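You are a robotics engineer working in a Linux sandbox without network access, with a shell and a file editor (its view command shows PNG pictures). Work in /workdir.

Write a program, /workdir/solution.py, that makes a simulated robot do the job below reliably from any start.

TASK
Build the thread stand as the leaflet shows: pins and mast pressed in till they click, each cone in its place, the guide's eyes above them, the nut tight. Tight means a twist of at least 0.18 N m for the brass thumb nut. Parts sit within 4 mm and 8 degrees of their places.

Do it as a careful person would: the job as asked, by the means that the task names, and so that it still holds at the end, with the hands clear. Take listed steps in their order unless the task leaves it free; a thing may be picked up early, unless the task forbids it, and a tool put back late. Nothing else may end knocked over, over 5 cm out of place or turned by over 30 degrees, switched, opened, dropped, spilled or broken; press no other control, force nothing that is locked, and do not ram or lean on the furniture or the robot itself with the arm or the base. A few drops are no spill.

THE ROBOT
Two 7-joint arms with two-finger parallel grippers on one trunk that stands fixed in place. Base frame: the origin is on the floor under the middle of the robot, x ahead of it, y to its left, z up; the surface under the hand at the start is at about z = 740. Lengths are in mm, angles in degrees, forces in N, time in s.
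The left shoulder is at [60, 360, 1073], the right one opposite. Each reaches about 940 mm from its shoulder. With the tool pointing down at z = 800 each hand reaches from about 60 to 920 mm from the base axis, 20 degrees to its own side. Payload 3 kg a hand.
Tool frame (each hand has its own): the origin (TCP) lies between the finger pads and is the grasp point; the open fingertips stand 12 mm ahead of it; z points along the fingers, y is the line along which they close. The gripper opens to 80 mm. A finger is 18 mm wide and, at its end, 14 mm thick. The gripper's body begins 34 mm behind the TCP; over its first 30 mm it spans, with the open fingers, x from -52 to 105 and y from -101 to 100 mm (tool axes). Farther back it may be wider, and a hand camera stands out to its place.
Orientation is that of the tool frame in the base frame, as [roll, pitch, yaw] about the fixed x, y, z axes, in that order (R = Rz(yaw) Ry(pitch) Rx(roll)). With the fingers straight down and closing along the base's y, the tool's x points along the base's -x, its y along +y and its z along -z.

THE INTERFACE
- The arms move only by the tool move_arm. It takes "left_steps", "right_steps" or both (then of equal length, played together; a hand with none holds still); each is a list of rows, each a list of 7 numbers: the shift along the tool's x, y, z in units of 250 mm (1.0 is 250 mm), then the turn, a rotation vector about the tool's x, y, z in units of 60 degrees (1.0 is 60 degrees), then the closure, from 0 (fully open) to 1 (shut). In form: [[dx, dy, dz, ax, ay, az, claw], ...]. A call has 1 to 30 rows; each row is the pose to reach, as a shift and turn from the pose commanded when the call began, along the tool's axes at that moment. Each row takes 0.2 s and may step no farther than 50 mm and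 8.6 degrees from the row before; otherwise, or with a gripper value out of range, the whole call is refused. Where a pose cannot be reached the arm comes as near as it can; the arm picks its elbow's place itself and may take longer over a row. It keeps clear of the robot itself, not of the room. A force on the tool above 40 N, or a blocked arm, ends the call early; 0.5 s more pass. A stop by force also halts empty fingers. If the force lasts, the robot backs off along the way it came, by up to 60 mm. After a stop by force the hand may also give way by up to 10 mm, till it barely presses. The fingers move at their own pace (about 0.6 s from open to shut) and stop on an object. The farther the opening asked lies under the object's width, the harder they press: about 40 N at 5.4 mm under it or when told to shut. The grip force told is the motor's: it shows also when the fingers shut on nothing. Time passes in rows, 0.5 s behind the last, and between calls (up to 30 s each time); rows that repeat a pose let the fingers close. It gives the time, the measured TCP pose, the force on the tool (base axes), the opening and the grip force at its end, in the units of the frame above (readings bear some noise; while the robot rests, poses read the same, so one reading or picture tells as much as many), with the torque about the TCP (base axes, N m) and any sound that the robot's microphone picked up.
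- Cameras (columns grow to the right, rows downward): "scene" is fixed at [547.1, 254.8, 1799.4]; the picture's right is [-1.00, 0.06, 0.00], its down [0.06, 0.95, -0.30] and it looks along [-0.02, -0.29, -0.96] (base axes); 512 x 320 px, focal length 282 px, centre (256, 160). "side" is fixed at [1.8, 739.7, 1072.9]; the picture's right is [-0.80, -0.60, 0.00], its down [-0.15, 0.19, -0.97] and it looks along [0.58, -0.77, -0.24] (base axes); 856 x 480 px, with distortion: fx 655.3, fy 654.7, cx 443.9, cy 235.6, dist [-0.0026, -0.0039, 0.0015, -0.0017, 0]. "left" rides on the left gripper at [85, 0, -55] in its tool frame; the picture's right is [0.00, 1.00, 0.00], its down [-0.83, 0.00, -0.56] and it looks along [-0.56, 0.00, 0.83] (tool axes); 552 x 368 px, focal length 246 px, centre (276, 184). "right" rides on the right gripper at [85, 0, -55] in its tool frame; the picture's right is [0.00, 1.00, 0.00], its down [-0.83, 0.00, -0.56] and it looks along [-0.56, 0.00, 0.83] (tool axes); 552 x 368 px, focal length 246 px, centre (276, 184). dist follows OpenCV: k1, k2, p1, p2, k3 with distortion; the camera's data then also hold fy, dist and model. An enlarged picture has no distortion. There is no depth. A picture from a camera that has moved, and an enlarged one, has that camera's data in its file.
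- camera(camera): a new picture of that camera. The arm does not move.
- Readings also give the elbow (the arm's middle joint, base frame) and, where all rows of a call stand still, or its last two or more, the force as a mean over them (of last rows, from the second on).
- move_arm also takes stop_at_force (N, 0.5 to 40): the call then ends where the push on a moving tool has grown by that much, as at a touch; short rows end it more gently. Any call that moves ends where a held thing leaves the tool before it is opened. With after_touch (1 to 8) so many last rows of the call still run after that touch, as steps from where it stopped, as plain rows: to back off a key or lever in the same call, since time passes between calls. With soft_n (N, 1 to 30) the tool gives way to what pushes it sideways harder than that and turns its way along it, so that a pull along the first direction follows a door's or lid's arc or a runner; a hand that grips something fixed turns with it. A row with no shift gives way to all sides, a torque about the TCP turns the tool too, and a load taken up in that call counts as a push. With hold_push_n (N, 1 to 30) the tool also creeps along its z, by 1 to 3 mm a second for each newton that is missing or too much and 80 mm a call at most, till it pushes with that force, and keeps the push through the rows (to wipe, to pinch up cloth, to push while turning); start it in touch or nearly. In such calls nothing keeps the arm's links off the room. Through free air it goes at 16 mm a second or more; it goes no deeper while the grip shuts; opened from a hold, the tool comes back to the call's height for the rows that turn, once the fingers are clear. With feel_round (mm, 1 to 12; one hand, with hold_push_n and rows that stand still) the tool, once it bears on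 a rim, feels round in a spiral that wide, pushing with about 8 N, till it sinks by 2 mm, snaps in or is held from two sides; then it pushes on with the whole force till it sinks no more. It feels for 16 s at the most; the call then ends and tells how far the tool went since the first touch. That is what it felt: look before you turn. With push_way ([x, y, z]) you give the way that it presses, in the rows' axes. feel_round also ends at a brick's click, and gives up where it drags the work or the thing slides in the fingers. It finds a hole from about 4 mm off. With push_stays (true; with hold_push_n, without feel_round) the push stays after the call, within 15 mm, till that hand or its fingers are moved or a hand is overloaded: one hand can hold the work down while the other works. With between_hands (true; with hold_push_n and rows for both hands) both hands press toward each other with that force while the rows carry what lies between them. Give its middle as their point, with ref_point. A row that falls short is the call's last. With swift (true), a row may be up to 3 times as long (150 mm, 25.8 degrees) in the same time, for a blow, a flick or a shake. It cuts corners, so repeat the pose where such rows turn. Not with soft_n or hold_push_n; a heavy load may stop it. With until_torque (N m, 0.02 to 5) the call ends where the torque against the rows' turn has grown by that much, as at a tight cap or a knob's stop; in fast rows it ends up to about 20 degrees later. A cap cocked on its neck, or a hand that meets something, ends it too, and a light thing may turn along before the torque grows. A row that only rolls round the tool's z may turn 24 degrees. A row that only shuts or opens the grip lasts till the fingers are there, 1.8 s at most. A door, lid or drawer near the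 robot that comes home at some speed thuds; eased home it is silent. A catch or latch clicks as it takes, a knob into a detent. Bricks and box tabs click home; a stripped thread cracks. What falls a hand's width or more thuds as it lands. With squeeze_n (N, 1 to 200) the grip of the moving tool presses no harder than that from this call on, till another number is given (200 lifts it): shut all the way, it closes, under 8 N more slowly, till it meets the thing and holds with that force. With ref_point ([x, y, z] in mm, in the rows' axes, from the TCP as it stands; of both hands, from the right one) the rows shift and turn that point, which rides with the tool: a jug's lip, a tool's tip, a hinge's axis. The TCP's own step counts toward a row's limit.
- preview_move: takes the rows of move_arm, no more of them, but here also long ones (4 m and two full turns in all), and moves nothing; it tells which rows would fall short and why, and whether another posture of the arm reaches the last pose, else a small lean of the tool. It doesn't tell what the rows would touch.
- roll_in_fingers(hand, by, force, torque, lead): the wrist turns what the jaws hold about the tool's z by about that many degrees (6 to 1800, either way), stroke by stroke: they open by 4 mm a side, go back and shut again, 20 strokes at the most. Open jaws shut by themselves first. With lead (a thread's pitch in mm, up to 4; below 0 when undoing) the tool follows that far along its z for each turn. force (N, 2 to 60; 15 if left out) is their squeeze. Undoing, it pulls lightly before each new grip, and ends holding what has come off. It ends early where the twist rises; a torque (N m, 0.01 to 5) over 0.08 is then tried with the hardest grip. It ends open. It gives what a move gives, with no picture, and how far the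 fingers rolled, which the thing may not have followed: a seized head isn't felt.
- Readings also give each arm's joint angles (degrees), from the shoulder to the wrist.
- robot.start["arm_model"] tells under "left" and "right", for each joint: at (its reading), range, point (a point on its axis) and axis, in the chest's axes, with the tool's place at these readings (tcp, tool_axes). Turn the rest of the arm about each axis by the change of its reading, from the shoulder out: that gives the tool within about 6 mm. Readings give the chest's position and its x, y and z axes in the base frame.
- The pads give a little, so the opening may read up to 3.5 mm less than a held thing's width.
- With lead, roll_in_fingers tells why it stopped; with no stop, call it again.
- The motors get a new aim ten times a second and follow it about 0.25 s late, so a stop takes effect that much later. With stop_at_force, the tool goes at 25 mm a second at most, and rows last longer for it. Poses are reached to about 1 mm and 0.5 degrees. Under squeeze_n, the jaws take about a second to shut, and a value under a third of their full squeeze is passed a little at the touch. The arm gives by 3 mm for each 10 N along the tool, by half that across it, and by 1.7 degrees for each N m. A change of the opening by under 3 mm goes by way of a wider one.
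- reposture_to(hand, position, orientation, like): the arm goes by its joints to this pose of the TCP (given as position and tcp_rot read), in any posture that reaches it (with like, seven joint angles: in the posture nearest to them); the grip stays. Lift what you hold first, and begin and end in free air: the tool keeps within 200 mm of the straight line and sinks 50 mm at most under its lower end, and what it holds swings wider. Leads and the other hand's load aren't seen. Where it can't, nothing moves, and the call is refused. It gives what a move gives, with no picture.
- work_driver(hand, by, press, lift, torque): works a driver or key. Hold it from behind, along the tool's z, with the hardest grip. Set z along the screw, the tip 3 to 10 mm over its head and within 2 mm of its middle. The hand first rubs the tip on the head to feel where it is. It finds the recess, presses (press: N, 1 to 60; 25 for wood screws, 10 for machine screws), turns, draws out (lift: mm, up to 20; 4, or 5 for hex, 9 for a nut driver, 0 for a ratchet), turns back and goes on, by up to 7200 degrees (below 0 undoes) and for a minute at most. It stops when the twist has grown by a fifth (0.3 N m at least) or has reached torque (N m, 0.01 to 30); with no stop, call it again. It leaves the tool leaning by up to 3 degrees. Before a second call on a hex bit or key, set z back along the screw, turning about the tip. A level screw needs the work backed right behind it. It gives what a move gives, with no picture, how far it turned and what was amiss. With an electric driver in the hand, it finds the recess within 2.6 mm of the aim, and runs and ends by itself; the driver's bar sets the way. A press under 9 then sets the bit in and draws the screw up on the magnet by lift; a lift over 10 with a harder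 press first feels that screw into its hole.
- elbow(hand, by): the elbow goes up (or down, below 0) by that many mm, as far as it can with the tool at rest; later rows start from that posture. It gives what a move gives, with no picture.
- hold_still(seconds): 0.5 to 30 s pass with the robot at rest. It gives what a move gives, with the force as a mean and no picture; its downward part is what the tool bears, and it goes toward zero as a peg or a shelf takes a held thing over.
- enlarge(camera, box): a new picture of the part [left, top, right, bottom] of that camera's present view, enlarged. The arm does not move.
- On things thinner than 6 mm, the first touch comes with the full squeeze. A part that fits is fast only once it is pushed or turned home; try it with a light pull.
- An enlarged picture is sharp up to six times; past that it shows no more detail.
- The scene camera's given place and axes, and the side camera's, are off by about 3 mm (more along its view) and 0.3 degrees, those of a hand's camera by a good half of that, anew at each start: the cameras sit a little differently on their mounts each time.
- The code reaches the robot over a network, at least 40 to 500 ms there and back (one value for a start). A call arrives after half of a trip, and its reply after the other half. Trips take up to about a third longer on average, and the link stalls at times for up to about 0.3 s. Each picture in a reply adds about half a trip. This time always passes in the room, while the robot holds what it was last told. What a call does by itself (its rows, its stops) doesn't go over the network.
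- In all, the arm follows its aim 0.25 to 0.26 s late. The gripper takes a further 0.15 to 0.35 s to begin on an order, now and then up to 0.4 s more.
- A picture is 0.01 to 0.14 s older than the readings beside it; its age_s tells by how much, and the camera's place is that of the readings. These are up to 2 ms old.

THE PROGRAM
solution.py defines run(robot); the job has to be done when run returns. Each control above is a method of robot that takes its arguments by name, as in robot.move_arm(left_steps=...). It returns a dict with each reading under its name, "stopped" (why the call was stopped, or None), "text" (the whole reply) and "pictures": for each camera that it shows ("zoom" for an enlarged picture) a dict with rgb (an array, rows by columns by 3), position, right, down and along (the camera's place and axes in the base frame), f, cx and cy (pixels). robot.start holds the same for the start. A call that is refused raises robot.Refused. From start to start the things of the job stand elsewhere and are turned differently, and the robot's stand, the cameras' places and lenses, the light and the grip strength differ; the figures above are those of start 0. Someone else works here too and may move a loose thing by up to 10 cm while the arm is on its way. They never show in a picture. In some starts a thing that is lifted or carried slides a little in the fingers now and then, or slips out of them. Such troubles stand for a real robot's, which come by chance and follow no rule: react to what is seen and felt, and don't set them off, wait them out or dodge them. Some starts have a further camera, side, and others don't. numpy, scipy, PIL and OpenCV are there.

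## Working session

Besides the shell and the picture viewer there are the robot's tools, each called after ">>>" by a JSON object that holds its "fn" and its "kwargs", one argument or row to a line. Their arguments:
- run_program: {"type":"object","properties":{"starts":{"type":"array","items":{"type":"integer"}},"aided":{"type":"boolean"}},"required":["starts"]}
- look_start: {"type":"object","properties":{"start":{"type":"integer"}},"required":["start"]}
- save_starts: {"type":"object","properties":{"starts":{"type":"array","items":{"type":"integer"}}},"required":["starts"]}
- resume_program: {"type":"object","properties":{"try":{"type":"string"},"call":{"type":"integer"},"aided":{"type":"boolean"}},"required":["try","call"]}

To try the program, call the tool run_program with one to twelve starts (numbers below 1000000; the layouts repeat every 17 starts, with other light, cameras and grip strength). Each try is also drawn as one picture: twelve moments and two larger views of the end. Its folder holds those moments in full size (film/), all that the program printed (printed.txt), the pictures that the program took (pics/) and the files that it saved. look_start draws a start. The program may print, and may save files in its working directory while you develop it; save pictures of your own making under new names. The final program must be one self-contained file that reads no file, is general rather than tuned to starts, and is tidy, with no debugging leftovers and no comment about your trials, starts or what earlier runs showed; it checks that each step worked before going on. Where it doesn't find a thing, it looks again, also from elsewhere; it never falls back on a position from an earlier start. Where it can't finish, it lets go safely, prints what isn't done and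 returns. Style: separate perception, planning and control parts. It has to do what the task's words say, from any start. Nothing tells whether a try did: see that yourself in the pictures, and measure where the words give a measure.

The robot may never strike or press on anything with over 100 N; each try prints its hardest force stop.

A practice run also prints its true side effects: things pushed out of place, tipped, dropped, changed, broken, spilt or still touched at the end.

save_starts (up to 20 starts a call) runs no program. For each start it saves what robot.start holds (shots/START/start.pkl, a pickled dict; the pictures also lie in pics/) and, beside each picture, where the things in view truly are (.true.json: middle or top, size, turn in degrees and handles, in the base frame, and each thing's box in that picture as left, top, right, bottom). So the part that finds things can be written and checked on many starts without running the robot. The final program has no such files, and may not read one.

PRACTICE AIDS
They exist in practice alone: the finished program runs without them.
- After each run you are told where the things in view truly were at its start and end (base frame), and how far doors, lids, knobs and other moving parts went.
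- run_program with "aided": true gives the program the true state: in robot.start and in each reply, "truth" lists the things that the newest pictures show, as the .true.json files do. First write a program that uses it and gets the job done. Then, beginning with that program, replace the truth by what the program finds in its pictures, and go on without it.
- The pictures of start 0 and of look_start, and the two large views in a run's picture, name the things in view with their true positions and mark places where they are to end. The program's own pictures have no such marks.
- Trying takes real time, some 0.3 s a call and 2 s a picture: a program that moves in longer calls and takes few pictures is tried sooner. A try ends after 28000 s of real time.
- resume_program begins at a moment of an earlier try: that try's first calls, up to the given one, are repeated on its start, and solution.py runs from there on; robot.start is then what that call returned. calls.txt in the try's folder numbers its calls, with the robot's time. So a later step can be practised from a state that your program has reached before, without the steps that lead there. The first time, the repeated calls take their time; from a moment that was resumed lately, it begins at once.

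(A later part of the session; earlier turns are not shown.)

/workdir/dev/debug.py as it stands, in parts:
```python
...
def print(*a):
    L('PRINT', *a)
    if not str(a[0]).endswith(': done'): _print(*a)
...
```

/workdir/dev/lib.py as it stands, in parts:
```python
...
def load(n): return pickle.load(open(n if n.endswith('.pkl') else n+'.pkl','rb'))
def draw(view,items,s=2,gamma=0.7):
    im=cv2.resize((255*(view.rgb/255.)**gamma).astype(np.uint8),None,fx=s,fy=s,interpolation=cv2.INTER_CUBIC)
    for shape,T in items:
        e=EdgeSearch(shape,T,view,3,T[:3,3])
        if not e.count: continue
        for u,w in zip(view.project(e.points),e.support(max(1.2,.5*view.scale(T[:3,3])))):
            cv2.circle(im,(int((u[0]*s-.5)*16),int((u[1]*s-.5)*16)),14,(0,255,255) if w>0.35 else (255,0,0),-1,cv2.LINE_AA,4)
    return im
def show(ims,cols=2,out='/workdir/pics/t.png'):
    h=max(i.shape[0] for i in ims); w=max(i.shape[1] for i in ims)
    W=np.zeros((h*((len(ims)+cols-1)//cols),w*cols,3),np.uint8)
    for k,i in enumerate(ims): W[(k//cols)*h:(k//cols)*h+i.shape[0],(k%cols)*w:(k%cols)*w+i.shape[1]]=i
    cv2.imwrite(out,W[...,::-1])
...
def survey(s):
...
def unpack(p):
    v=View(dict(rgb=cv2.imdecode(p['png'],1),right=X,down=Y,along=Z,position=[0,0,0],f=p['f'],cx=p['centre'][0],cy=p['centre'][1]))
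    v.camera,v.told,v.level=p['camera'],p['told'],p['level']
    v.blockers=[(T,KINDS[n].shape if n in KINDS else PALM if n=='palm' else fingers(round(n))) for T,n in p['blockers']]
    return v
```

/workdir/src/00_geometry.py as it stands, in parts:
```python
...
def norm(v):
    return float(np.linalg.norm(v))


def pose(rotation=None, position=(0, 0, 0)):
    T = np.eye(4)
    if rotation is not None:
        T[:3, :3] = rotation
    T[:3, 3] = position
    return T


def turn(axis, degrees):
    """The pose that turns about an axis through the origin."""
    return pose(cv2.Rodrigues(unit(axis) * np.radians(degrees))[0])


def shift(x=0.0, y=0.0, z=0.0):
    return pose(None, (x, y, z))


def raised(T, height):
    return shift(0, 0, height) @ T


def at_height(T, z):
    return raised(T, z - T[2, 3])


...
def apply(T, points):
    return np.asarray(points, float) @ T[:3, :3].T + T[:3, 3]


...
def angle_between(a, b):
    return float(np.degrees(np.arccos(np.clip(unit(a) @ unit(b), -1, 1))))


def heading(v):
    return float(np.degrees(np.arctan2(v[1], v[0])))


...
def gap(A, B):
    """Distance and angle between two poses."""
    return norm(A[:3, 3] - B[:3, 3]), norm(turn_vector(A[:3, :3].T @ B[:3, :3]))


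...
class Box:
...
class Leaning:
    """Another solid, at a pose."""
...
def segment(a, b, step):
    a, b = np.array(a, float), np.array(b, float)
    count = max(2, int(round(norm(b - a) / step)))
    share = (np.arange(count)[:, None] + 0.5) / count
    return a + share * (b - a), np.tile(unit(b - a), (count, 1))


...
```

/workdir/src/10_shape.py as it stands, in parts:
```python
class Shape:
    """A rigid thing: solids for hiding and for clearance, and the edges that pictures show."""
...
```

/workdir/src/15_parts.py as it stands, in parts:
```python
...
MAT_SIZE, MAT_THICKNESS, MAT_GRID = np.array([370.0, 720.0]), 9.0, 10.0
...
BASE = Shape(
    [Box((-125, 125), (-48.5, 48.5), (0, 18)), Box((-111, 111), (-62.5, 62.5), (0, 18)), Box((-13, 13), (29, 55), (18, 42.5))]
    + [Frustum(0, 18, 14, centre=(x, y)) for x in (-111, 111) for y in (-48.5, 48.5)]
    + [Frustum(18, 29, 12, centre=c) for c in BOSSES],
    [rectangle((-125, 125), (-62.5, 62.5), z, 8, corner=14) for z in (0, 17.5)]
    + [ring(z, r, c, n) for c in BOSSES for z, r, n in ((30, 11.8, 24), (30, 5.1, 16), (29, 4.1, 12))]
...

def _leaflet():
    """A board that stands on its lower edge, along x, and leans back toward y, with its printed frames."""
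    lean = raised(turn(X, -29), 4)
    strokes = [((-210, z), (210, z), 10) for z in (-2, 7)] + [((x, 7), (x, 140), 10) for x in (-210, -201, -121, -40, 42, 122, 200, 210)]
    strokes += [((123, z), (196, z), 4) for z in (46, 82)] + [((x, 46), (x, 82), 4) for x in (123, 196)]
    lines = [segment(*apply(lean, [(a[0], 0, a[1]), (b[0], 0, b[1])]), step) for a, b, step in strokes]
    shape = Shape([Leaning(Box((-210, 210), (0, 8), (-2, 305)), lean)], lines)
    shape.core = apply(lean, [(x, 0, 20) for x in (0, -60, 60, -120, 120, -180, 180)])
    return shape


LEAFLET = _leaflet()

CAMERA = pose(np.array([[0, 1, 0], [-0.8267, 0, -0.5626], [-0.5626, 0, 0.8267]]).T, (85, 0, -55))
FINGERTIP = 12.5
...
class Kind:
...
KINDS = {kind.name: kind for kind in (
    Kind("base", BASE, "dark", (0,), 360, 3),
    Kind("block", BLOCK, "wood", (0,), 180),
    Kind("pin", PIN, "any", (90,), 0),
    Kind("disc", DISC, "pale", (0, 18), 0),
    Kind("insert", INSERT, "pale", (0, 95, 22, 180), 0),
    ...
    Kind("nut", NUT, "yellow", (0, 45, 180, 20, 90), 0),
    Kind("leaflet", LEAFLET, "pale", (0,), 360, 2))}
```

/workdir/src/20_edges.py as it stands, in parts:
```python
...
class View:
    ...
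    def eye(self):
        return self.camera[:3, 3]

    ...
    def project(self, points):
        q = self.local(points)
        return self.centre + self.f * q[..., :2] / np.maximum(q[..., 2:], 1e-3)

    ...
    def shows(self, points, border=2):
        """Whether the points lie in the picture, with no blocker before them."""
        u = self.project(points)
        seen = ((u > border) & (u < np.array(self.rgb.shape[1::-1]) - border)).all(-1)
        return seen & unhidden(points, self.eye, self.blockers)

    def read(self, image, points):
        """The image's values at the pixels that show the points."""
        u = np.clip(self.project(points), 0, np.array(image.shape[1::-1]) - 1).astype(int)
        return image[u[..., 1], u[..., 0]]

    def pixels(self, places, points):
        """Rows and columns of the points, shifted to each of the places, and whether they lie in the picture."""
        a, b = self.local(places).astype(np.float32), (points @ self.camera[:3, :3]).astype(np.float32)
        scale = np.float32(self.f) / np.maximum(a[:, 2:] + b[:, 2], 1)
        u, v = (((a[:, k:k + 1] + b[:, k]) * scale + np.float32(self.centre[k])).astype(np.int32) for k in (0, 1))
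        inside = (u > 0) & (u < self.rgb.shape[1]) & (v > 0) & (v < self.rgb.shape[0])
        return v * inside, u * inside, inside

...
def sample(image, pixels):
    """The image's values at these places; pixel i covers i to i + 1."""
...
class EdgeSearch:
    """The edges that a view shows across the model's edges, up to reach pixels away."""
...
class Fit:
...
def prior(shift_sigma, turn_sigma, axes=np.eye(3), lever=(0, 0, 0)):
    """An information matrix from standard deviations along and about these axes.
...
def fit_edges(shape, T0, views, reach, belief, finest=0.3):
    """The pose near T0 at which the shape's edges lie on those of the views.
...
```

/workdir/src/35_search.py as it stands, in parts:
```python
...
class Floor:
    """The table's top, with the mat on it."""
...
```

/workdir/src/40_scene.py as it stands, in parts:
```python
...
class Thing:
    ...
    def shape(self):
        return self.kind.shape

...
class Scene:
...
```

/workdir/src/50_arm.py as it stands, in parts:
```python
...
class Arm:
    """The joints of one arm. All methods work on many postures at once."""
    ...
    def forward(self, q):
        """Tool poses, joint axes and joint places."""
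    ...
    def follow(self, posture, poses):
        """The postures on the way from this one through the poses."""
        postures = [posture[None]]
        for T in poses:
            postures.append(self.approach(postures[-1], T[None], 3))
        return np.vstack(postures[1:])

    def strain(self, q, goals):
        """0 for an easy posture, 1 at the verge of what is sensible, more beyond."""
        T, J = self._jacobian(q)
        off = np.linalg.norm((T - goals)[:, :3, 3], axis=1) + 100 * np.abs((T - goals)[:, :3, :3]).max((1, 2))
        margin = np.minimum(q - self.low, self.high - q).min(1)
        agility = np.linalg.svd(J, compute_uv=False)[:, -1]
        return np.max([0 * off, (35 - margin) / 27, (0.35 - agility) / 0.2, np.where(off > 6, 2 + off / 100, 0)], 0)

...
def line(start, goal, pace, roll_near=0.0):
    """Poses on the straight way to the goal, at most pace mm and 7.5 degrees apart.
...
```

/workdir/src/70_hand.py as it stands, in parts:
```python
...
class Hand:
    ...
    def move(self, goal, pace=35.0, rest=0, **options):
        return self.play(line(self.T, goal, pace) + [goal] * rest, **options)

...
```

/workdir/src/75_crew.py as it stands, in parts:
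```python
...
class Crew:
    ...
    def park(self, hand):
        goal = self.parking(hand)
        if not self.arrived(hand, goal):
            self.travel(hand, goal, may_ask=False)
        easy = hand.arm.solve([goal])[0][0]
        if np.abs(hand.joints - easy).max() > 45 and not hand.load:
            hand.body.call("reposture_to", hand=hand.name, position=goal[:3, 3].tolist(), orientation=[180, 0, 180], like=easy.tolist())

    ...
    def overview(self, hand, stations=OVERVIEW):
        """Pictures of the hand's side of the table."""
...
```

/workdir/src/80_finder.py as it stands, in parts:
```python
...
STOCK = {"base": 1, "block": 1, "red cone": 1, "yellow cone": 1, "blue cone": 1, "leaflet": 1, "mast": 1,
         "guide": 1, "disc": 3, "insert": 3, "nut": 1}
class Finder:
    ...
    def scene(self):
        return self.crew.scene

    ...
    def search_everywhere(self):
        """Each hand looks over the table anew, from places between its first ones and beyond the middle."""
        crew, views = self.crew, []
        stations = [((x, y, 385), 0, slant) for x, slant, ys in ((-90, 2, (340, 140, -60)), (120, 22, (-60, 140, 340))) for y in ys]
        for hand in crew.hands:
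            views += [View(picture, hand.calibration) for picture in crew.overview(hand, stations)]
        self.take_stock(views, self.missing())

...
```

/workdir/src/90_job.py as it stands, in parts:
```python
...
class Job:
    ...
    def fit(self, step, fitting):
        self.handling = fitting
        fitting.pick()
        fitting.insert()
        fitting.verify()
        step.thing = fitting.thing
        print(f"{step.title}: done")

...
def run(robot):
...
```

```bash
cd /workdir; grep -v "^  c" runs/016_start1/log.txt | cut -c1-170; grep "^  c" runs/016_start1/log.txt | tail -12 | cut -c1-260; echo; grep -v "^  c" runs/016_start6/log.txt | cut -c1-170;  grep "^  c" runs/016_start6/log.txt | tail -8 | cut -c1-260
```

```text
FOUND base 0.66 [606.89  77.58 770.04] tilt 0 head 95.4 ERR [ 0.9 -0.4 -1. ] tilt 0
FOUND block 0.75 [648.8  320.   763.68] tilt 0 head -0.1 
FOUND pin 1.00 [648.6  279.96 803.63] tilt 0 head -0.1 ERR [ 0.6 -0.  -0.4] tilt 0
FOUND pin 1.00 [648.66 319.96 803.68] tilt 0 head -0.1 ERR [ 0.7 -0.  -0.3] tilt 0
FOUND pin 1.00 [648.72 359.96 803.72] tilt 0 head -0.1 ERR [ 0.7 -0.  -0.3] tilt 0
FOUND red cone 0.62 [ 616.67 -400.35  762.91] tilt 96 head 92.1 ERR [-0.3 -0.4 -0.1] tilt 96
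FOUND yellow cone 0.74 [ 577.69 -189.86  800.15] tilt 0 head 0.0 ERR [-0.3 -0.9  0.2] tilt 0
FOUND blue cone 0.74 [ 373.9  -309.78  800.02] tilt 0 head 0.0 ERR [-0.1 -0.8  0. ] tilt 0
FOUND mast 0.63 [378.39 244.19 768.6 ] tilt 90 head 100.6 ERR [ 0.4  0.2 -0.4] tilt 90
FOUND guide 0.78 [383.99 -36.55 753.8 ] tilt 0 head -117.7 ERR [-0.  -0.5 -0.2] tilt 0
FOUND disc 0.84 [533.31 267.7  752.69] tilt 0 head 0.0 ERR [ 0.3 -0.3 -0.3] tilt 0
FOUND disc 0.76 [420.84 476.59 743.68] tilt 0 head 0.0 ERR [-0.2 -0.4 -0.3] tilt 0
FOUND disc 0.66 [658.88 435.28 748.4 ] tilt 9 head 110.5 ERR [ 0.9 -0.7 -0.6] tilt 10
FOUND insert 0.73 [ 558.9  -113.87  767.86] tilt 0 head -0.0 ERR [-0.1 -0.9 -0.1] tilt 0
FOUND insert 0.68 [ 756.4  -206.16  758.7 ] tilt 0 head -0.0 ERR [-0.6 -0.2 -0.3] tilt 0
FOUND insert 0.56 [ 454.21 -340.97  753.45] tilt 95 head 94.2 ERR [-0.8 -1.   0.5] tilt 95
FOUND nut 0.67 [ 538.27 -318.04  752.35] tilt 47 head -83.1 ERR [ 0.3 -1.   0.3] tilt 48
PRINT Giving up: the left hand did not get through (None)
PRINT the left hand finds no free way
PRINT Not done: left pin, middle pin, right pin, left disc, middle disc, right disc, left insert, middle insert, right insert, red cone, yellow cone, blue cone, mast, gui
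END cpu 118
  c35 t54 r move 7  [508.2, -193.7, 1039.6] F [0.3, 0.2, 0.2] op 80.0  
  c37 t58 r move 18  [681.4, -102.2, 1019.9] F [-0.3, 0.6, -0.2] op 80.0  
  c39 t63 r move 20  [519.5, -92.0, 1019.5] F [0.0, -0.2, -0.6] op 80.0  
  c40 t65 r move 8  [479.6, -87.4, 970.3] F [0.3, 0.3, -0.5] op 80.0  
  c42 t69 r move 16  [530.1, -57.8, 993.7] F [0.4, -0.1, -0.5] op 80.0  
  c44 t104 r move 20  [449.9, -256.1, 1121.9] F [-0.1, 0.4, -0.1] op 80.0  
  c45 t107 r move 11  [399.3, -379.4, 1121.1] F [-0.1, -0.9, -0.2] op 80.0  
  c46 t109 l move 8  [465.4, 390.4, 1042.1] F [-0.1, -0.4, -0.2] op 80.0  
  c48 t111 l move 7  [465.8, 188.4, 1040.1] F [-1.2, -0.6, 0.6] op 80.0  
  c50 t113 l move 7  [465.3, -8.1, 1042.2] F [-0.2, 0.9, -0.2] op 80.0  
  c52 t117 l move 14  [695.7, -11.0, 1063.3] F [-0.5, 0.7, 0.1] op 80.0  left hand out of reach, approached as far as the arm can: row 13 (row 13: the arm is stretched; short by 8.0 mm and 0.0 degrees)
  c53 t118 l move 2 {'stop_at_force': 15} [697.0, -10.3, 1061.6] F [-0.5, -0.9, 0.2] op 80.0  left hand out of reach, approached as far as the arm can: row 1 (row 1: the arm is stretched; short by 9.0 mm and 0.0 degrees)

FOUND base 0.64 [612.1   77.55 770.46] tilt 0 head 106.4 ERR [ 0.1  0.5 -0.5] tilt 0
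FOUND block 0.76 [647.95 370.15 764.2 ] tilt 0 head -0.0 
FOUND pin 1.00 [647.64 330.11 804.17] tilt 0 head -0.0 ERR [-0.4  0.1  0.2] tilt 0
FOUND pin 1.00 [647.66 370.11 804.2 ] tilt 0 head -0.0 ERR [-0.3  0.1  0.2] tilt 0
FOUND pin 1.00 [647.68 410.11 804.24] tilt 0 head -0.0 ERR [-0.3  0.1  0.2] tilt 0
FOUND red cone 0.73 [ 334.94 -236.72  799.85] tilt 0 head 0.0 ERR [-0.1  0.3 -0.2] tilt 0
FOUND yellow cone 0.75 [ 637.86 -109.27  800.21] tilt 0 head 0.1 ERR [-0.1  0.7  0.2] tilt 0
FOUND blue cone 0.67 [ 662.04 -211.41  800.04] tilt 0 head -0.1 ERR [0.  0.6 0. ] tilt 0
FOUND mast 0.56 [377.85 294.39 768.75] tilt 90 head -136.6 ERR [-0.1  0.4 -0.2] tilt 90
FOUND guide 0.74 [412.54  35.33 754.48] tilt 0 head -90.0 ERR [0.5 0.3 0.5] tilt 0
FOUND disc 0.72 [761.71 463.36 744.14] tilt 0 head 0.0 ERR [-0.3 -0.6  0.1] tilt 0
FOUND disc 0.70 [726.81 357.2  744.16] tilt 0 head 0.0 ERR [-0.2  0.2  0.2] tilt 0
FOUND disc 0.64 [596.83 488.84 744.34] tilt 0 head 0.0 ERR [-0.2 -0.2  0.3] tilt 0
FOUND insert 0.77 [ 440.04 -135.47  768.16] tilt 0 head 0.0 ERR [0.  0.5 0.2] tilt 0
FOUND insert 0.74 [ 523.17 -120.45  768.17] tilt 0 head -0.0 ERR [0.2 0.5 0.2] tilt 0
FOUND insert 0.59 [ 526.95 -331.04  758.63] tilt 0 head -0.0 ERR [-0.   1.  -0.4] tilt 0
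FOUND nut 0.73 [331.88 -60.79 755.66] tilt 4 head -26.5 ERR [-0.1  0.2 -0.3] tilt 0
PRINT Giving up: the right hand finds no free way
PRINT Not done: left pin, middle pin, right pin, left disc, middle disc, right disc, left insert, middle insert, right insert, red cone, yellow cone, blue cone, mast, gui
END cpu 113
  c54 t125 l move 7  [704.7, 242.7, 1062.2] F [-0.3, -0.6, 0.1] op 80.0  
  c56 t128 l move 7  [704.1, 440.1, 1061.5] F [-0.3, -0.3, -0.3] op 80.0  
  c58 t131 l move 10  [401.6, 376.0, 1121.0] F [1.0, -0.1, 0.3] op 80.0  
  c59 t133 r move 8  [465.9, -238.0, 1042.8] F [0.5, -0.4, -0.5] op 80.0  
  c61 t135 r move 7  [466.6, -39.7, 1046.8] F [0.7, 0.3, 0.0] op 80.0  
  c63 t138 r move 7  [465.4, 156.6, 1042.9] F [-0.3, 0.9, -0.4] op 80.0  
  c65 t143 r move 15  [396.6, -362.8, 1120.9] F [0.3, 0.1, 1.1] op 80.0  
  c66 t144 r move 2 {'stop_at_force': 15} [401.1, -370.8, 1119.4] F [-0.1, -0.2, -0.6] op 80.0  
```

View /workdir/start0/pics/000_scene.png

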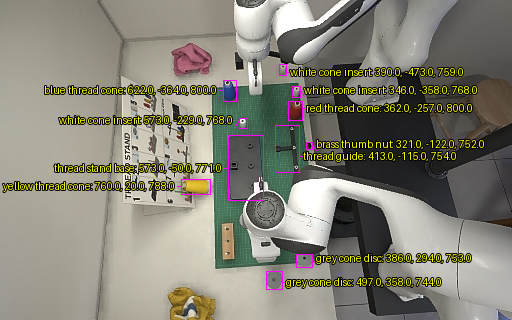

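```bash
cd /workdir; export OMP_NUM_THREADS=1 OPENBLAS_NUM_THREADS=1; cat > dev/t_leaf4.py <<'E'
exec(open('/workdir/dev/lib.py').read())
ims=[]
for s in (0,1,6):
    d=load(sorted(glob.glob(f'runs/016_start{s}/stock*.pkl'))[0]); V=[unpack(p) for p in d['views']]
    for i in (2,1,10): ims.append(draw(V[i],[],1)[::-1,::-1])
show(ims,3)
E
python3 dev/t_leaf4.py
```

```text
(no output)
```

View /workdir/pics/t.png

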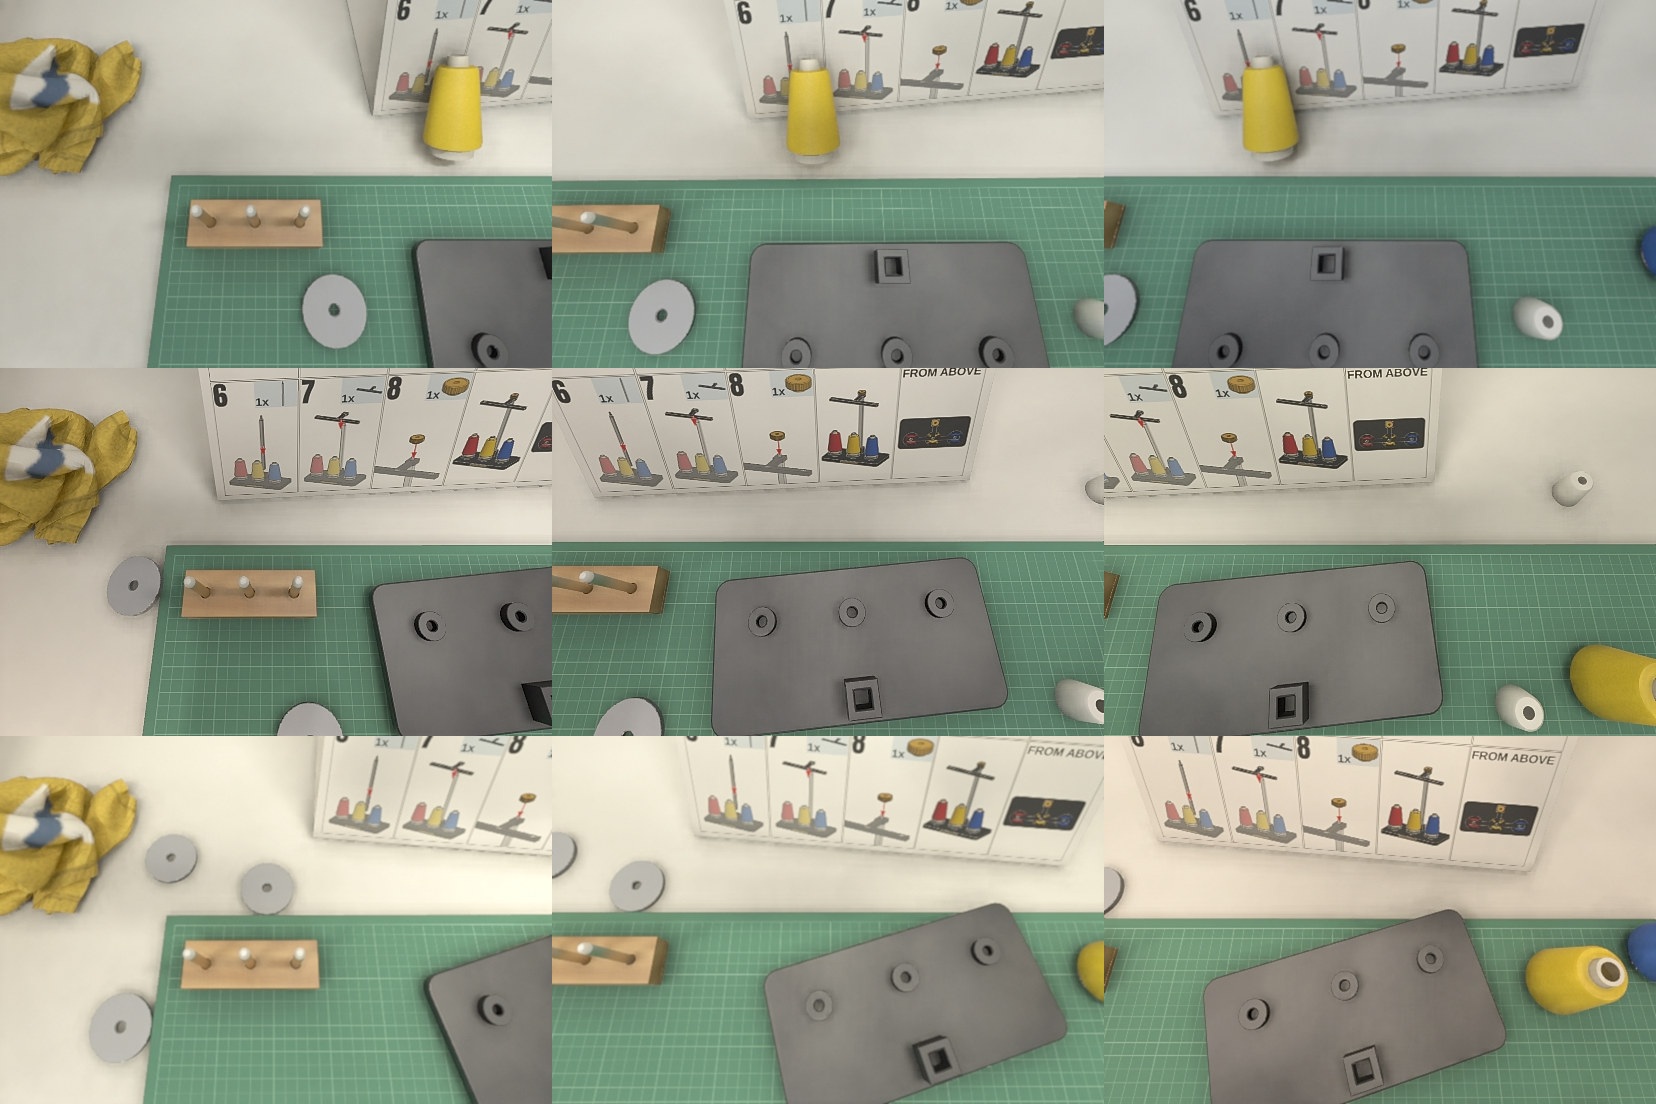

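```bash
cd /workdir; export OMP_NUM_THREADS=1 OPENBLAS_NUM_THREADS=1; cat > dev/t_leaf4.py <<'E'
exec(open('/workdir/dev/lib.py').read())
d=load(sorted(glob.glob(f'runs/016_start1/stock*.pkl'))[0]); V=[unpack(p) for p in d['views']]
v=V[1]
a=v.at_height([552-(598-552),368-(497-368)],742); b=v.at_height([552-(968-552),368-(481-368)],742)
print(a,b,norm(a-b))
T=pose(turn(Z,heading(b-a))[:3,:3],[*((a+b)/2)[:2],740])
S=[V[1],V[2],V[10]]
f=fit_edges(LEAFLET,T,S,8,prior([10,10,.3],[.2,.2,5])); print(f.score,f.seen,f.T[:3,3],heading(f.T[:3,0]))
lean=raised(turn(X,-29),4)
xs,zs=np.meshgrid(np.arange(-220,220,1/3),np.arange(150,-10,-1/3))
P=apply(f.T@lean,np.stack([xs,0*xs,zs],-1))
ims=[]
for v in (V[1],V[10]):
    im=sample(v.rgb,v.project(P)).copy()
    for x in range(-200,201,20): cv2.line(im,((x+220)*3,0),((x+220)*3,8 if x%100 else 25),(255,0,0),1)
    for z in range(0,150,20): cv2.line(im,(0,(150-z)*3),(8 if z%100 else 25,(150-z)*3),(255,0,0),1)
    ims.append(im)
show(ims,1)
E
python3 dev/t_leaf4.py
```

```text
[750.38 358.61 742.  ] [769.59 -58.55 742.  ] 417.60992650248835
0.6404996011177694 0.8181818181818182 [760.92 151.07 739.94] -87.52506662259144
```

View /workdir/pics/t.png

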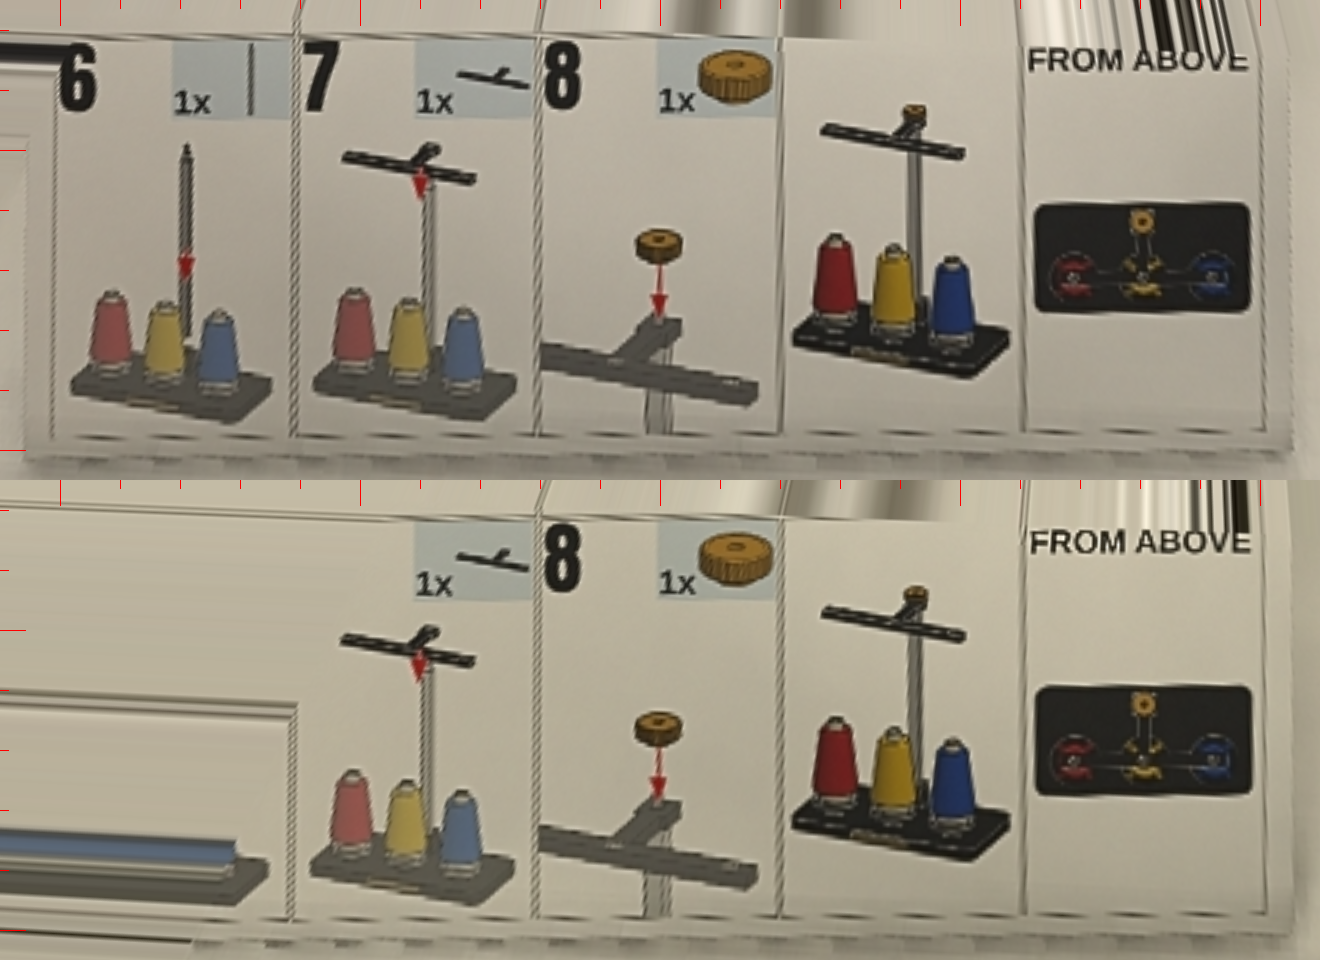

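```bash
cd /workdir; export OMP_NUM_THREADS=1 OPENBLAS_NUM_THREADS=1; python3 - <<'E'
import re
p='src/15_parts.py'; s=open(p).read()
a=s.index('def _leaflet():'); b=s.index('CAMERA = pose(')
s=s[:a]+'''# The leaflet is a board that stands on its lower edge, along x, and leans back toward y.
_LEAN = raised(turn(X, -29), 4)


def on_leaflet(*spots):
    return apply(_LEAN, [(x, 0, up) for x, up in spots])


LEAFLET = Shape([Leaning(Box((-210, 210), (0, 8), (-2, 305)), _LEAN)], [segment(*on_leaflet(a, b), 5) for a, b in (
    [((-210, -2), (210, -2)), ((125, 46), (196, 46)), ((125, 82), (196, 82))]
    + [((x, 7), (x, 140)) for x in (-121, -40, 41, 121)] + [((x, 46), (x, 82)) for x in (125, 196)])])
LEAFLET_INK = on_leaflet((-194, 124), (-112, 128), (-33, 124), (-185, 22), (-163, 19), (-140, 17), (-105, 22), (-82, 19), (-58, 17),
                         (-30, 30), (-5, 26), (20, 20), (50, 40), (75, 34), (105, 31), (58, 58), (97, 50),
                         (131, 75), (147, 75), (175, 75), (190, 75), (150, 53), (172, 53))
LEAFLET_PAPER = on_leaflet((-185, 80), (-140, 80), (-100, 72), (-55, 70), (-20, 55), (20, 60), (20, 90), (-20, 95), (55, 90), (112, 78),
                           (60, 18), (100, 14), (135, 32), (160, 32), (185, 32), (135, 96), (160, 96), (185, 96))

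'''+s[b:]
s=s.replace('''Kind("leaflet", LEAFLET, "pale", (0,), 360, 2))}''','''Kind("leaflet", LEAFLET, "any", (0,), 360))}''')
open(p,'w').write(s)
p='src/35_search.py'; s=open(p).read()
s+='''

def find_leaflet(floor, views):
    """The pose behind the mat at which the leaflet's print suits the pictures best, or None."""
    places = floor.places(5.0)
    places = places[places[:, 0] > floor.mat[0, 3] + MAT_SIZE[0] / 2 + 5]
    views = [v for v in views if v.shows(places).any()]
    inks = [1 - np.clip(grey / np.percentile(grey, 85), 0, 1) for grey in (cv2.GaussianBlur(v.rgb.mean(-1), (0, 0), 2.5) for v in views)]

    def darkness(points):
        shown = [v.pixels(places, points) for v in views]
        counts = sum(inside for _, _, inside in shown)
        means = sum(ink[rows, columns] * inside for ink, (rows, columns, inside) in zip(inks, shown)) / np.maximum(counts, 1)
        return means.sum(1) / np.maximum((counts > 0).sum(1), 0.8 * len(points))

    turns = [turn(Z, yaw - 90) for yaw in range(-30, 31, 2)]
    contrasts = np.array([darkness(apply(T, LEAFLET_INK)) - darkness(apply(T, LEAFLET_PAPER)) for T in turns])
    yaw, place = np.unravel_index(contrasts.argmax(), contrasts.shape)
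    if contrasts.max() < 0.2:
        return None
    return fit_edges(LEAFLET, shift(*places[place]) @ turns[yaw], views, 4, prior([4, 4, 0.2], [0.1, 0.1, 1])).T
'''
open(p,'w').write(s)
E
cat > dev/t_leaf4.py <<'E'
exec(open('/workdir/dev/lib.py').read())
src=open('src/35_search.py').read(); exec(src[src.index('def find_leaflet'):].replace("    if contrasts.max() <","    far=np.linalg.norm(places-places[place],axis=1)>30; print('contrast %.2f second %.2f'%(contrasts.max(),contrasts[:,far].max()),places[place],yaw*2-120,end=' ')\n    if contrasts.max() <"))
for s in range(17):
    V,floor,truth,d=survey(s); t=time.time(); T=find_leaflet(floor,V); print(s,None if T is None else (T[:3,3]-floor.mat[:3,3],round(heading(T[:3,0]),1)),'%.1fs'%(time.time()-t))
for s in (0,1,6):
    d=load(sorted(glob.glob(f'runs/016_start{s}/stock*.pkl'))[0]); V=[unpack(p) for p in d['views']]; T=find_leaflet(Floor(d['mat']),V); print(s,T[:3,3],heading(T[:3,0]))
E
python3 dev/t_leaf4.py
```

```text
contrast 0.54 second 0.38 [ 788.37 -113.79  740.  ] -86 0 (array([274.29, -66.63,  -9.07]), -85.0) 3.0s
contrast 0.58 second 0.36 [763.74 153.79 740.  ] -88 1 (array([248.38, 101.62,  -9.12]), -87.5) 2.5s
contrast 0.54 second 0.29 [694.73  85.27 740.  ] -88 2 (array([226.88,  82.17,  -8.91]), -87.3) 2.5s
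contrast 0.55 second 0.34 [743.32 164.9  740.  ] -92 3 (array([228.36,  62.87,  -8.86]), -91.7) 2.3s
contrast 0.52 second 0.29 [697.73  80.17 740.  ] -90 4 (array([234.27, -17.9 ,  -8.82]), -90.9) 2.5s
contrast 0.57 second 0.37 [788.56 -42.63 740.  ] -86 5 (array([275.87, -43.53,  -8.92]), -86.2) 3.0s
contrast 0.53 second 0.33 [768.26  95.15 740.  ] -96 6 (array([257.55,  -2.14,  -8.73]), -95.1) 2.8s
contrast 0.55 second 0.32 [753.46 -35.15 740.  ] -88 7 (array([239.78,  17.77,  -8.99]), -88.9) 2.3s
contrast 0.56 second 0.30 [731.81  10.75 740.  ] -90 8 (array([268.45, -52.6 ,  -8.78]), -89.1) 2.1s
contrast 0.28 second 0.28 [837.44 515.86 740.  ] -96 9 (array([275.47, 513.58,  -8.95]), -95.8) 1.8s
contrast 0.29 second 0.28 [839.1  619.46 740.  ] -102 10 (array([223.41, 518.6 ,  -8.97]), -100.3) 1.3s
contrast 0.53 second 0.29 [698.87  54.4  740.  ] -88 11 (array([236.3 , -47.59,  -9.03]), -87.4) 2.3s
contrast 0.52 second 0.35 [743.52 180.52 740.  ] -90 12 (array([283.1 ,  74.82,  -9.19]), -90.1) 2.3s
contrast 0.57 second 0.35 [772.62 112.03 740.  ] -92 13 (array([262.23,  45.38,  -8.87]), -92.4) 2.2s
contrast 0.58 second 0.38 [828.07 183.39 740.  ] -100 14 (array([266.  ,  84.73,  -8.94]), -99.6) 1.7s
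contrast 0.60 second 0.32 [742.88  28.99 740.  ] -84 15 (array([271.22,  19.95,  -8.95]), -83.8) 2.6s
contrast 0.56 second 0.34 [788.43 214.35 740.  ] -98 16 (array([275.12, 113.16,  -9.14]), -96.5) 2.5s
contrast 0.56 second 0.33 [ 788.06 -113.49  740.  ] -86 0 [ 787.22 -116.3   740.01] -85.05524723295746
contrast 0.56 second 0.37 [763.42 149.27 740.  ] -88 1 [761.45 150.66 739.98] -87.44794078883713
contrast 0.53 second 0.31 [768.11  95.51 740.  ] -96 6 [770.72  98.11 740.04] -95.27349619054881
```

```bash
cd /workdir; cat dev/t_scene.py dev/t_plan.py; ls data | head -50; python3 - <<'E'
import pickle
s=pickle.load(open('shots/10/start.pkl','rb')); print([k for k in s]); print(s['arm_model']['left'])
E
```

```text
exec(open('/workdir/dev/lib.py').read())
cv2.setNumThreads(1)
for s in map(int,sys.argv[1:]):
    V,floor,truth,d=survey(s); sc=Scene(floor.mat); t0=time.time(); out=[]
    for name,n in (('base',1),('block',1),('red cone',1),('yellow cone',1),('blue cone',1),('leaflet',1),('mast',1),('guide',1),('disc',3),('insert',3),('nut',1)):
        kind=KINDS[name]; pl=None
        if name=='leaflet': pl=floor.places(8.); pl=pl[apply(inverse(floor.mat),pl)[:,0]>190]
        C=sc.candidates(kind,V,places=pl,count=n); found=[]; nxt=0
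        for f in C:
            if sc.taken(apply(f.T,kind.shape.core),-1).mean()<.1:
                if len(found)<n: found.append(Thing(kind,f.T,f.rating)); sc.things.append(found[-1])
                else: nxt=max(nxt,f.rating)
        tr=[o for o in truth if NAME.get(name,'#') in o['name']]; o_=[]
        for f in found:
            c=f.middle; o=min(tr,key=lambda o:norm(c-o['centre'])) if tr else None
            if o is None: o_.append(f'{f.rating:.2f}'+(f' h{heading(f.T[:3,0]):.0f}' if name=='leaflet' else ''))
            else:
                e=norm(c-o['centre']); te=abs(angle_between(f.T[:3,2],Z)-o['tilt'])
                if kind.symmetry==360: te=abs(wrap(heading(f.T[:3,0])-o['yaw']))
                if name=='mast' and f.T[1,2]>0: te=180
                o_.append(f'{f.rating:.2f}'+(f' E{e:.0f}' if e>2 else '')+(f' T{te:.0f}' if te>3 else ''))
        out.append(name[:4]+' '+','.join(o_)+(' MISSING' if len(found)<n else '')+(f'({nxt:.2f})' if nxt else ''))
        if name=='block': sc.things+=[Thing(KINDS['pin'],found[0].T@shift(*h)) for h in BLOCK_HOLES]
    sc.find_clutter([V[i] for i in (0,1,2,3,6,7,8,9)])
    pickle.dump((sc.floor.mat,[(t.kind.name,t.T) for t in sc.things],sc.clutter),open(f'/workdir/data/scene{s}.pkl','wb'))
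    print(s,f'{time.time()-t0:.0f}s',' | '.join(out),len(sc.clutter),flush=True)
exec(open('/workdir/dev/lib.py').read())
from types import SimpleNamespace as NS
def scene_of(s):
    mat,things,cl=load(f'/workdir/data/scene{s}'); sc=Scene(mat); sc.things=[Thing(KINDS[n],T) for n,T in things]; sc.clutter=cl
    st=load(f'/workdir/data/survey{s}')['start']
    hands=[NS(name=n,arm=Arm(st['arm_model'][n],pose(np.array(st['chest axes']).T,st['chest position']))) for n in ('left','right')]
    return sc,hands
if __name__=='__main__':
  for s in map(int,sys.argv[1:]):
    sc,hands=scene_of(s); base=sc.all('base')[0]; pins=sc.all('pin'); mast=sc.all('mast')[0]; t0=time.time()
    steps=[(p,Seat(shift(*b,18),12,0,base)) for p,b in zip(pins,BOSSES)]
    steps+=[(t,Seat(shift(*b,30),88,24,p)) for t,p,b in zip(sc.all('disc'),pins,BOSSES)]
    steps+=[(t,Seat(shift(*b,38),80,24,p)) for t,p,b in zip(sc.all('insert'),pins,BOSSES)]
    steps+=[(sc.all(c+' cone')[0],Seat(shift(*b,38),80,18,p)) for c,p,b in zip(('red','yellow','blue'),pins,BOSSES)]
    steps+=[(mast,Seat(shift(*SOCKET,18),26,0,base)),(sc.all('guide')[0],Seat(shift(*SOCKET,278),22,0,mast)),(sc.all('nut')[0],Seat(shift(*SOCKET,296),4,0,mast))]
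    out=[]
    def d(p,t):
        if p is None: return 'NONE'
        G=p.part@p.grasp.T; E=p.goal@p.grasp.T
        return f"{p.hand.name[0]}{p.cost:.1f} p{p.grasp.pitch:.0f}"+(f"h{p.grasp.T[2,3]:.0f}" if t.shape in (CONE,MAST) else '')+(f" s{p.slide}" if p.slide else '')+(' out' if p.way_out.any() else '')+(f" az{heading(E[:3,2]):.0f}" if t.shape is MAST else '')
    for t,seat in steps:
        suits=(lambda g:g.pitch==0) if t.shape is NUT else (lambda g:True)
        p=plan_transfer(hands,sc,t,[base.T@seat.T],seat,suits); o=t.kind.name[:3]+' '+d(p,t)
        if p is None or p.cost>3:
            p2=plan_transfer(hands,sc,t,[raised(g,1) for g in free_spots(sc,t)]); o+=' VIA '+d(p2,t)
            if p2: t.T=p2.goal; o+=' > '+d(plan_transfer(hands,sc,t,[base.T@seat.T],seat,suits),t)
        t.T=base.T@seat.T; out.append(o)
    print(s,f'{time.time()-t0:.0f}s',' | '.join(out),flush=True)
cal.pkl
scene0.pkl
scene1.pkl
scene10.pkl
scene11.pkl
scene12.pkl
scene13.pkl
scene14.pkl
scene15.pkl
scene16.pkl
scene2.pkl
scene3.pkl
scene4.pkl
scene5.pkl
scene6.pkl
scene7.pkl
scene8.pkl
scene9.pkl
survey0.pkl
survey1.pkl
survey10.pkl
survey11.pkl
survey12.pkl
survey13.pkl
survey14.pkl
survey15.pkl
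survey16.pkl
survey2.pkl
survey3.pkl
survey4.pkl
survey5.pkl
survey6.pkl
survey7.pkl
survey8.pkl
survey9.pkl
['stopped', 'text', 'time', 'left_position', 'left_tcp_rot', 'left_force', 'left_moment', 'left_opening', 'left_finger_force', 'left_joint angles', 'left_elbow', 'right_position', 'right_tcp_rot', 'right_force', 'right_moment', 'right_opening', 'right_finger_force', 'right_joint angles', 'right_elbow', 'chest position', 'chest axes', 'pictures', 'arm_model']
{'at': [5.96, 6.58, 5.22, 121.86, -0.76, 51.58, 11.62], 'range': [[-164.0, 164.0], [-99.0, 99.0], [-164.0, 164.0], [6.0, 174.0], [-164.0, 164.0], [-33.0, 179.0], [-209.0, 119.0]], 'point': [[60.0, 360.0, 0.0], [60.0, 360.0, 0.0], [96.0, 356.2, 313.9], [176.4, 340.3, 304.5], [521.6, 270.5, 130.6], [521.6, 270.5, 130.6], [607.8, 252.7, 23.6]], 'axis': [[0.0, 0.0, -1.0], [0.1038, 0.9946, 0.0], [-0.114, 0.0119, -0.9934], [0.1933, 0.9811, -0.0104], [-0.7675, 0.1578, 0.6213], [0.2014, 0.9795, 0.0], [-0.0001, 0.0, 1.0]], 'slides': [False, False, False, False, False, False, False], 'tcp': [607.8, 252.7, -76.4], 'tool_axes': [[-1.0, 0.0, -0.0001], [0.0, 1.0, 0.0], [0.0001, 0.0, -1.0]]}
```

```bash
cd /workdir; export OMP_NUM_THREADS=1 OPENBLAS_NUM_THREADS=1; sed -i 's/if contrasts.max() < 0.2:/if contrasts.max() < 0.4:/' src/35_search.py; cat > dev/mk_scenes.py <<'E'
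exec(open('/workdir/dev/lib.py').read())
for s in range(17):
    V,floor,truth,d=survey(s); mat,things,cl=load(f'data/scene{s}'); things=[t for t in things if t[0]!='leaflet']
    T=find_leaflet(floor,V)
    if T is None: T=pose(turn(Z,-90)[:3,:3],mat[:3,3]+[265,0,-9])
    things.append(('leaflet',T))
    things=[(n,(T@shift(0,0,282)@turn(Y,180) if n=='mast' and T[1,2]>0 else T)) for n,T in things]
    cnt={}
    for n,_ in things: cnt[n]=cnt.get(n,0)+1
    print(s,mat[:3,3],{n:c for n,c in STOCK.items() if cnt.get(n,0)!=c})
    pickle.dump((mat,things,cl),open(f'data/scene{s}.pkl','wb'))
E
python3 dev/mk_scenes.py
cat > dev/dry.py <<'E'
"""kinematic dry run: python3 dev/dry.py [-v] [-s] N.."""
exec(open('/workdir/dev/lib.py').read())
import builtins
VERB='-v' in sys.argv; SURVEY='-s' in sys.argv
class Fake:
    class Refused(Exception): pass
    def __init__(s,n):
        s.start=load(f'/workdir/shots/{n}/start'); st=s.start; ch=pose(np.array(st['chest axes']).T,st['chest position'])
        s.arm={h:Arm(st['arm_model'][h],ch) for h in ('left','right')}; s.q={h:s.arm[h].rest.copy() for h in s.arm}; s.op={h:80. for h in s.arm}; s.t=0; s.calls=0; s.pics=0; s.worst=0
    def T(s,h): return s.arm[h].forward(s.q[h][None])[0][0]
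    def reply(s,**k):
        s.calls+=1; r=dict(stopped=None,text='',time=s.t)
        for h in s.arm:
            T=s.T(h); r.update({h+'_position':T[:3,3],h+'_tcp_rot':Rotation.from_matrix(T[:3,:3]).as_euler('xyz',degrees=True),h+'_joint angles':s.q[h],h+'_opening':s.op[h],h+'_force':[0,0,0],h+'_moment':[0,0,0]})
        r.update(k); return r
    def move_arm(s,**k):
        for h in s.arm:
            rows=k.get(h+'_steps')
            if not rows: continue
            T0=s.T(h); P=[T0@pose(Rotation.from_rotvec(np.array(r[3:6])*60,degrees=True).as_matrix(),np.array(r[:3])*250) for r in rows]
            for A,B in zip([T0]+P,P):
                d,a=gap(A,B); assert d<50 and a<8.6 and len(P)<=30,(d,a,len(P))
            Q=s.arm[h].follow(s.q[h],P+P[-1:]); s.q[h]=Q[-1]; s.t+=.2*len(P)+1
            st=s.arm[h].strain(Q[:-1],np.array(P)).max()
            if st>1.6: say(f'   strain {st:.1f} {h}',P[-1][:3,3])
            c=rows[-1][6]; s.op[h]=80*(1-c) if c<.99 else JOB.handling.plan.grasp.width
            if VERB: say(f'  c{s.calls}',h[0],len(P),P[-1][:3,3],'q',s.q[h].round(0))
        return s.reply(heard='snap')
    def enlarge(s,camera,box):
        s.t+=.5; s.pics+=1; C=s.T(camera)@CAMERA; k=552/(box[2]-box[0])
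        return s.reply(pictures={'zoom':dict(rgb=np.zeros((368,552,3),np.uint8),position=C[:3,3],right=C[:3,0],down=C[:3,1],along=C[:3,2],f=246*k,cx=(276-box[0])*k,cy=(184-box[1])*k)})
    def reposture_to(s,hand,like,**k): s.q[hand]=np.array(like); say('   reposture',hand); return s.reply()
    def roll_in_fingers(s,**k): return s.reply(stopped='the twist at the wrist rose to the torque asked for')
    def hold_still(s,**k): return s.reply()
def say(*a): builtins.print(*a,flush=True)
def print(*a):
    if not str(a[0]).endswith('done'): say('  PRINT',*a)
NOTE=[]
def _seen(shape,T,views,tag):
    E=[EdgeSearch(shape,T,v,2,T[:3,3]) for v in views]; c=T@np.r_[shape.middle,1]
    sep=angle_between(views[0].eye-c[:3],views[1].eye-c[:3]) if len(views)>1 else 0
    NOTE.append(f"{tag}{'/'.join(str(e.count) for e in E)}"+(f'@{sep:.0f}' if tag=='H' else ''))
    return Fit(T,.7,sum(e.count for e in E)/sum(e.expected for e in E),np.eye(6),.7)
refit_loose=lambda t,v,*a,**k:_seen(t.shape,t.T,v,'B' if t.shape is BASE else 'L')
refit_post=lambda t,v,*a,**k:_seen(t.shape,t.T,v,'P')
refit_held=lambda k,tool,held,v,*a,**kw:_seen(k.shape,tool@held,v,'H')
refit_on_post=lambda k,T,d,v,*a,**kw:_seen(k.shape,T,v,'V')
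def _begin(self):
    mat,things,cl=load(f'/workdir/data/scene{N}'); crew=self.crew; crew.scene=Scene(mat)
    for hand in crew.hands: hand.move(at_height(hand.T,max(hand.T[2,3],1080)))
    for hand in crew.hands: crew.overview(hand)
    if SURVEY: self.take_stock=lambda *a,**k:None; self.search_everywhere(); raise SystemError
    crew.scene.things=[Thing(KINDS[n],T,1,n=='base') for n,T in things]; crew.scene.clutter=cl
Finder.begin=_begin
_init=Job.__init__
def _i(self,r):
    global JOB; _init(self,r); JOB=self
Job.__init__=_i
_adv=Job.advance
def _a(self,step):
    NOTE.clear(); t0=time.time(); r=self.crew.body.robot; t1,c1=r.t,r.calls
    try: _adv(self,step)
    finally:
        h=self.handling; p=h and h.plan
        say(f' {step.title}:',p and f'{p.hand.name[0]}{p.cost:.1f} p{p.grasp.pitch} s{p.slide}'+(' detour' if type(h) is Handling else ''),' '.join(NOTE),f'{r.t-t1:.0f}s cpu{time.time()-t0:.0f}')
Job.advance=_a
def _rec(self,trouble): raise SystemError
Job.recover=_rec
for N in [int(a) for a in sys.argv[1:] if a[0]!='-']:
    r=Fake(N); say('== layout',N)
    try: run(r)
    except SystemError: pass
    say(f'   t {r.t:.0f} calls {r.calls} pics {r.pics}')
E
python3 dev/dry.py -s 0 1 6 10 14
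```

```text
0 [513.23 -49.37 748.96] {}
1 [513.5   49.38 749.  ] {}
2 [464.84  -0.01 748.99] {}
3 [513.33  99.89 749.  ] {}
4 [462.7   99.84 748.97] {}
5 [513.46   1.71 749.01] {}
6 [513.26  99.97 748.99] {}
7 [513.48 -50.38 748.97] {}
8 [463.37  60.15 748.99] {}
9 [562.91   0.61 748.94] {}
10 [613.33  99.8  748.98] {}
11 [463.87  99.4  749.01] {}
12 [459.52 106.58 749.01] {}
13 [511.82  66.4  748.95] {}
14 [562.96  98.73 749.01] {}
15 [472.4    9.8  748.99] {}
16 [513.45  99.3  748.98] {}
== layout 0
  PRINT Giving up: the left hand finds no free way
  PRINT Not done: left pin, middle pin, right pin, left disc, middle disc, right disc, left insert, middle insert, right insert, red cone, yellow cone, blue cone, mast, guide, nut
   t 104 calls 52 pics 21
== layout 1
  PRINT Giving up: the left hand finds no free way
  PRINT Not done: left pin, middle pin, right pin, left disc, middle disc, right disc, left insert, middle insert, right insert, red cone, yellow cone, blue cone, mast, guide, nut
   t 103 calls 52 pics 21
== layout 6
  PRINT Giving up: the right hand finds no free way
  PRINT Not done: left pin, middle pin, right pin, left disc, middle disc, right disc, left insert, middle insert, right insert, red cone, yellow cone, blue cone, mast, guide, nut
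   t 124 calls 65 pics 27
== layout 10
   strain 2.1 left [ 784.61  149.8  1063.41]
   strain 2.1 left [ 784.61  149.8  1063.41]
  PRINT Giving up: the left hand did not get through (None)
  PRINT the left hand finds no free way
  PRINT Not done: left pin, middle pin, right pin, left disc, middle disc, right disc, left insert, middle insert, right insert, red cone, yellow cone, blue cone, mast, guide, nut
   t 14 calls 7 pics 1
== layout 14
  PRINT Giving up: the right hand finds no free way
  PRINT Not done: left pin, middle pin, right pin, left disc, middle disc, right disc, left insert, middle insert, right insert, red cone, yellow cone, blue cone, mast, guide, nut
   t 56 calls 27 pics 10
```

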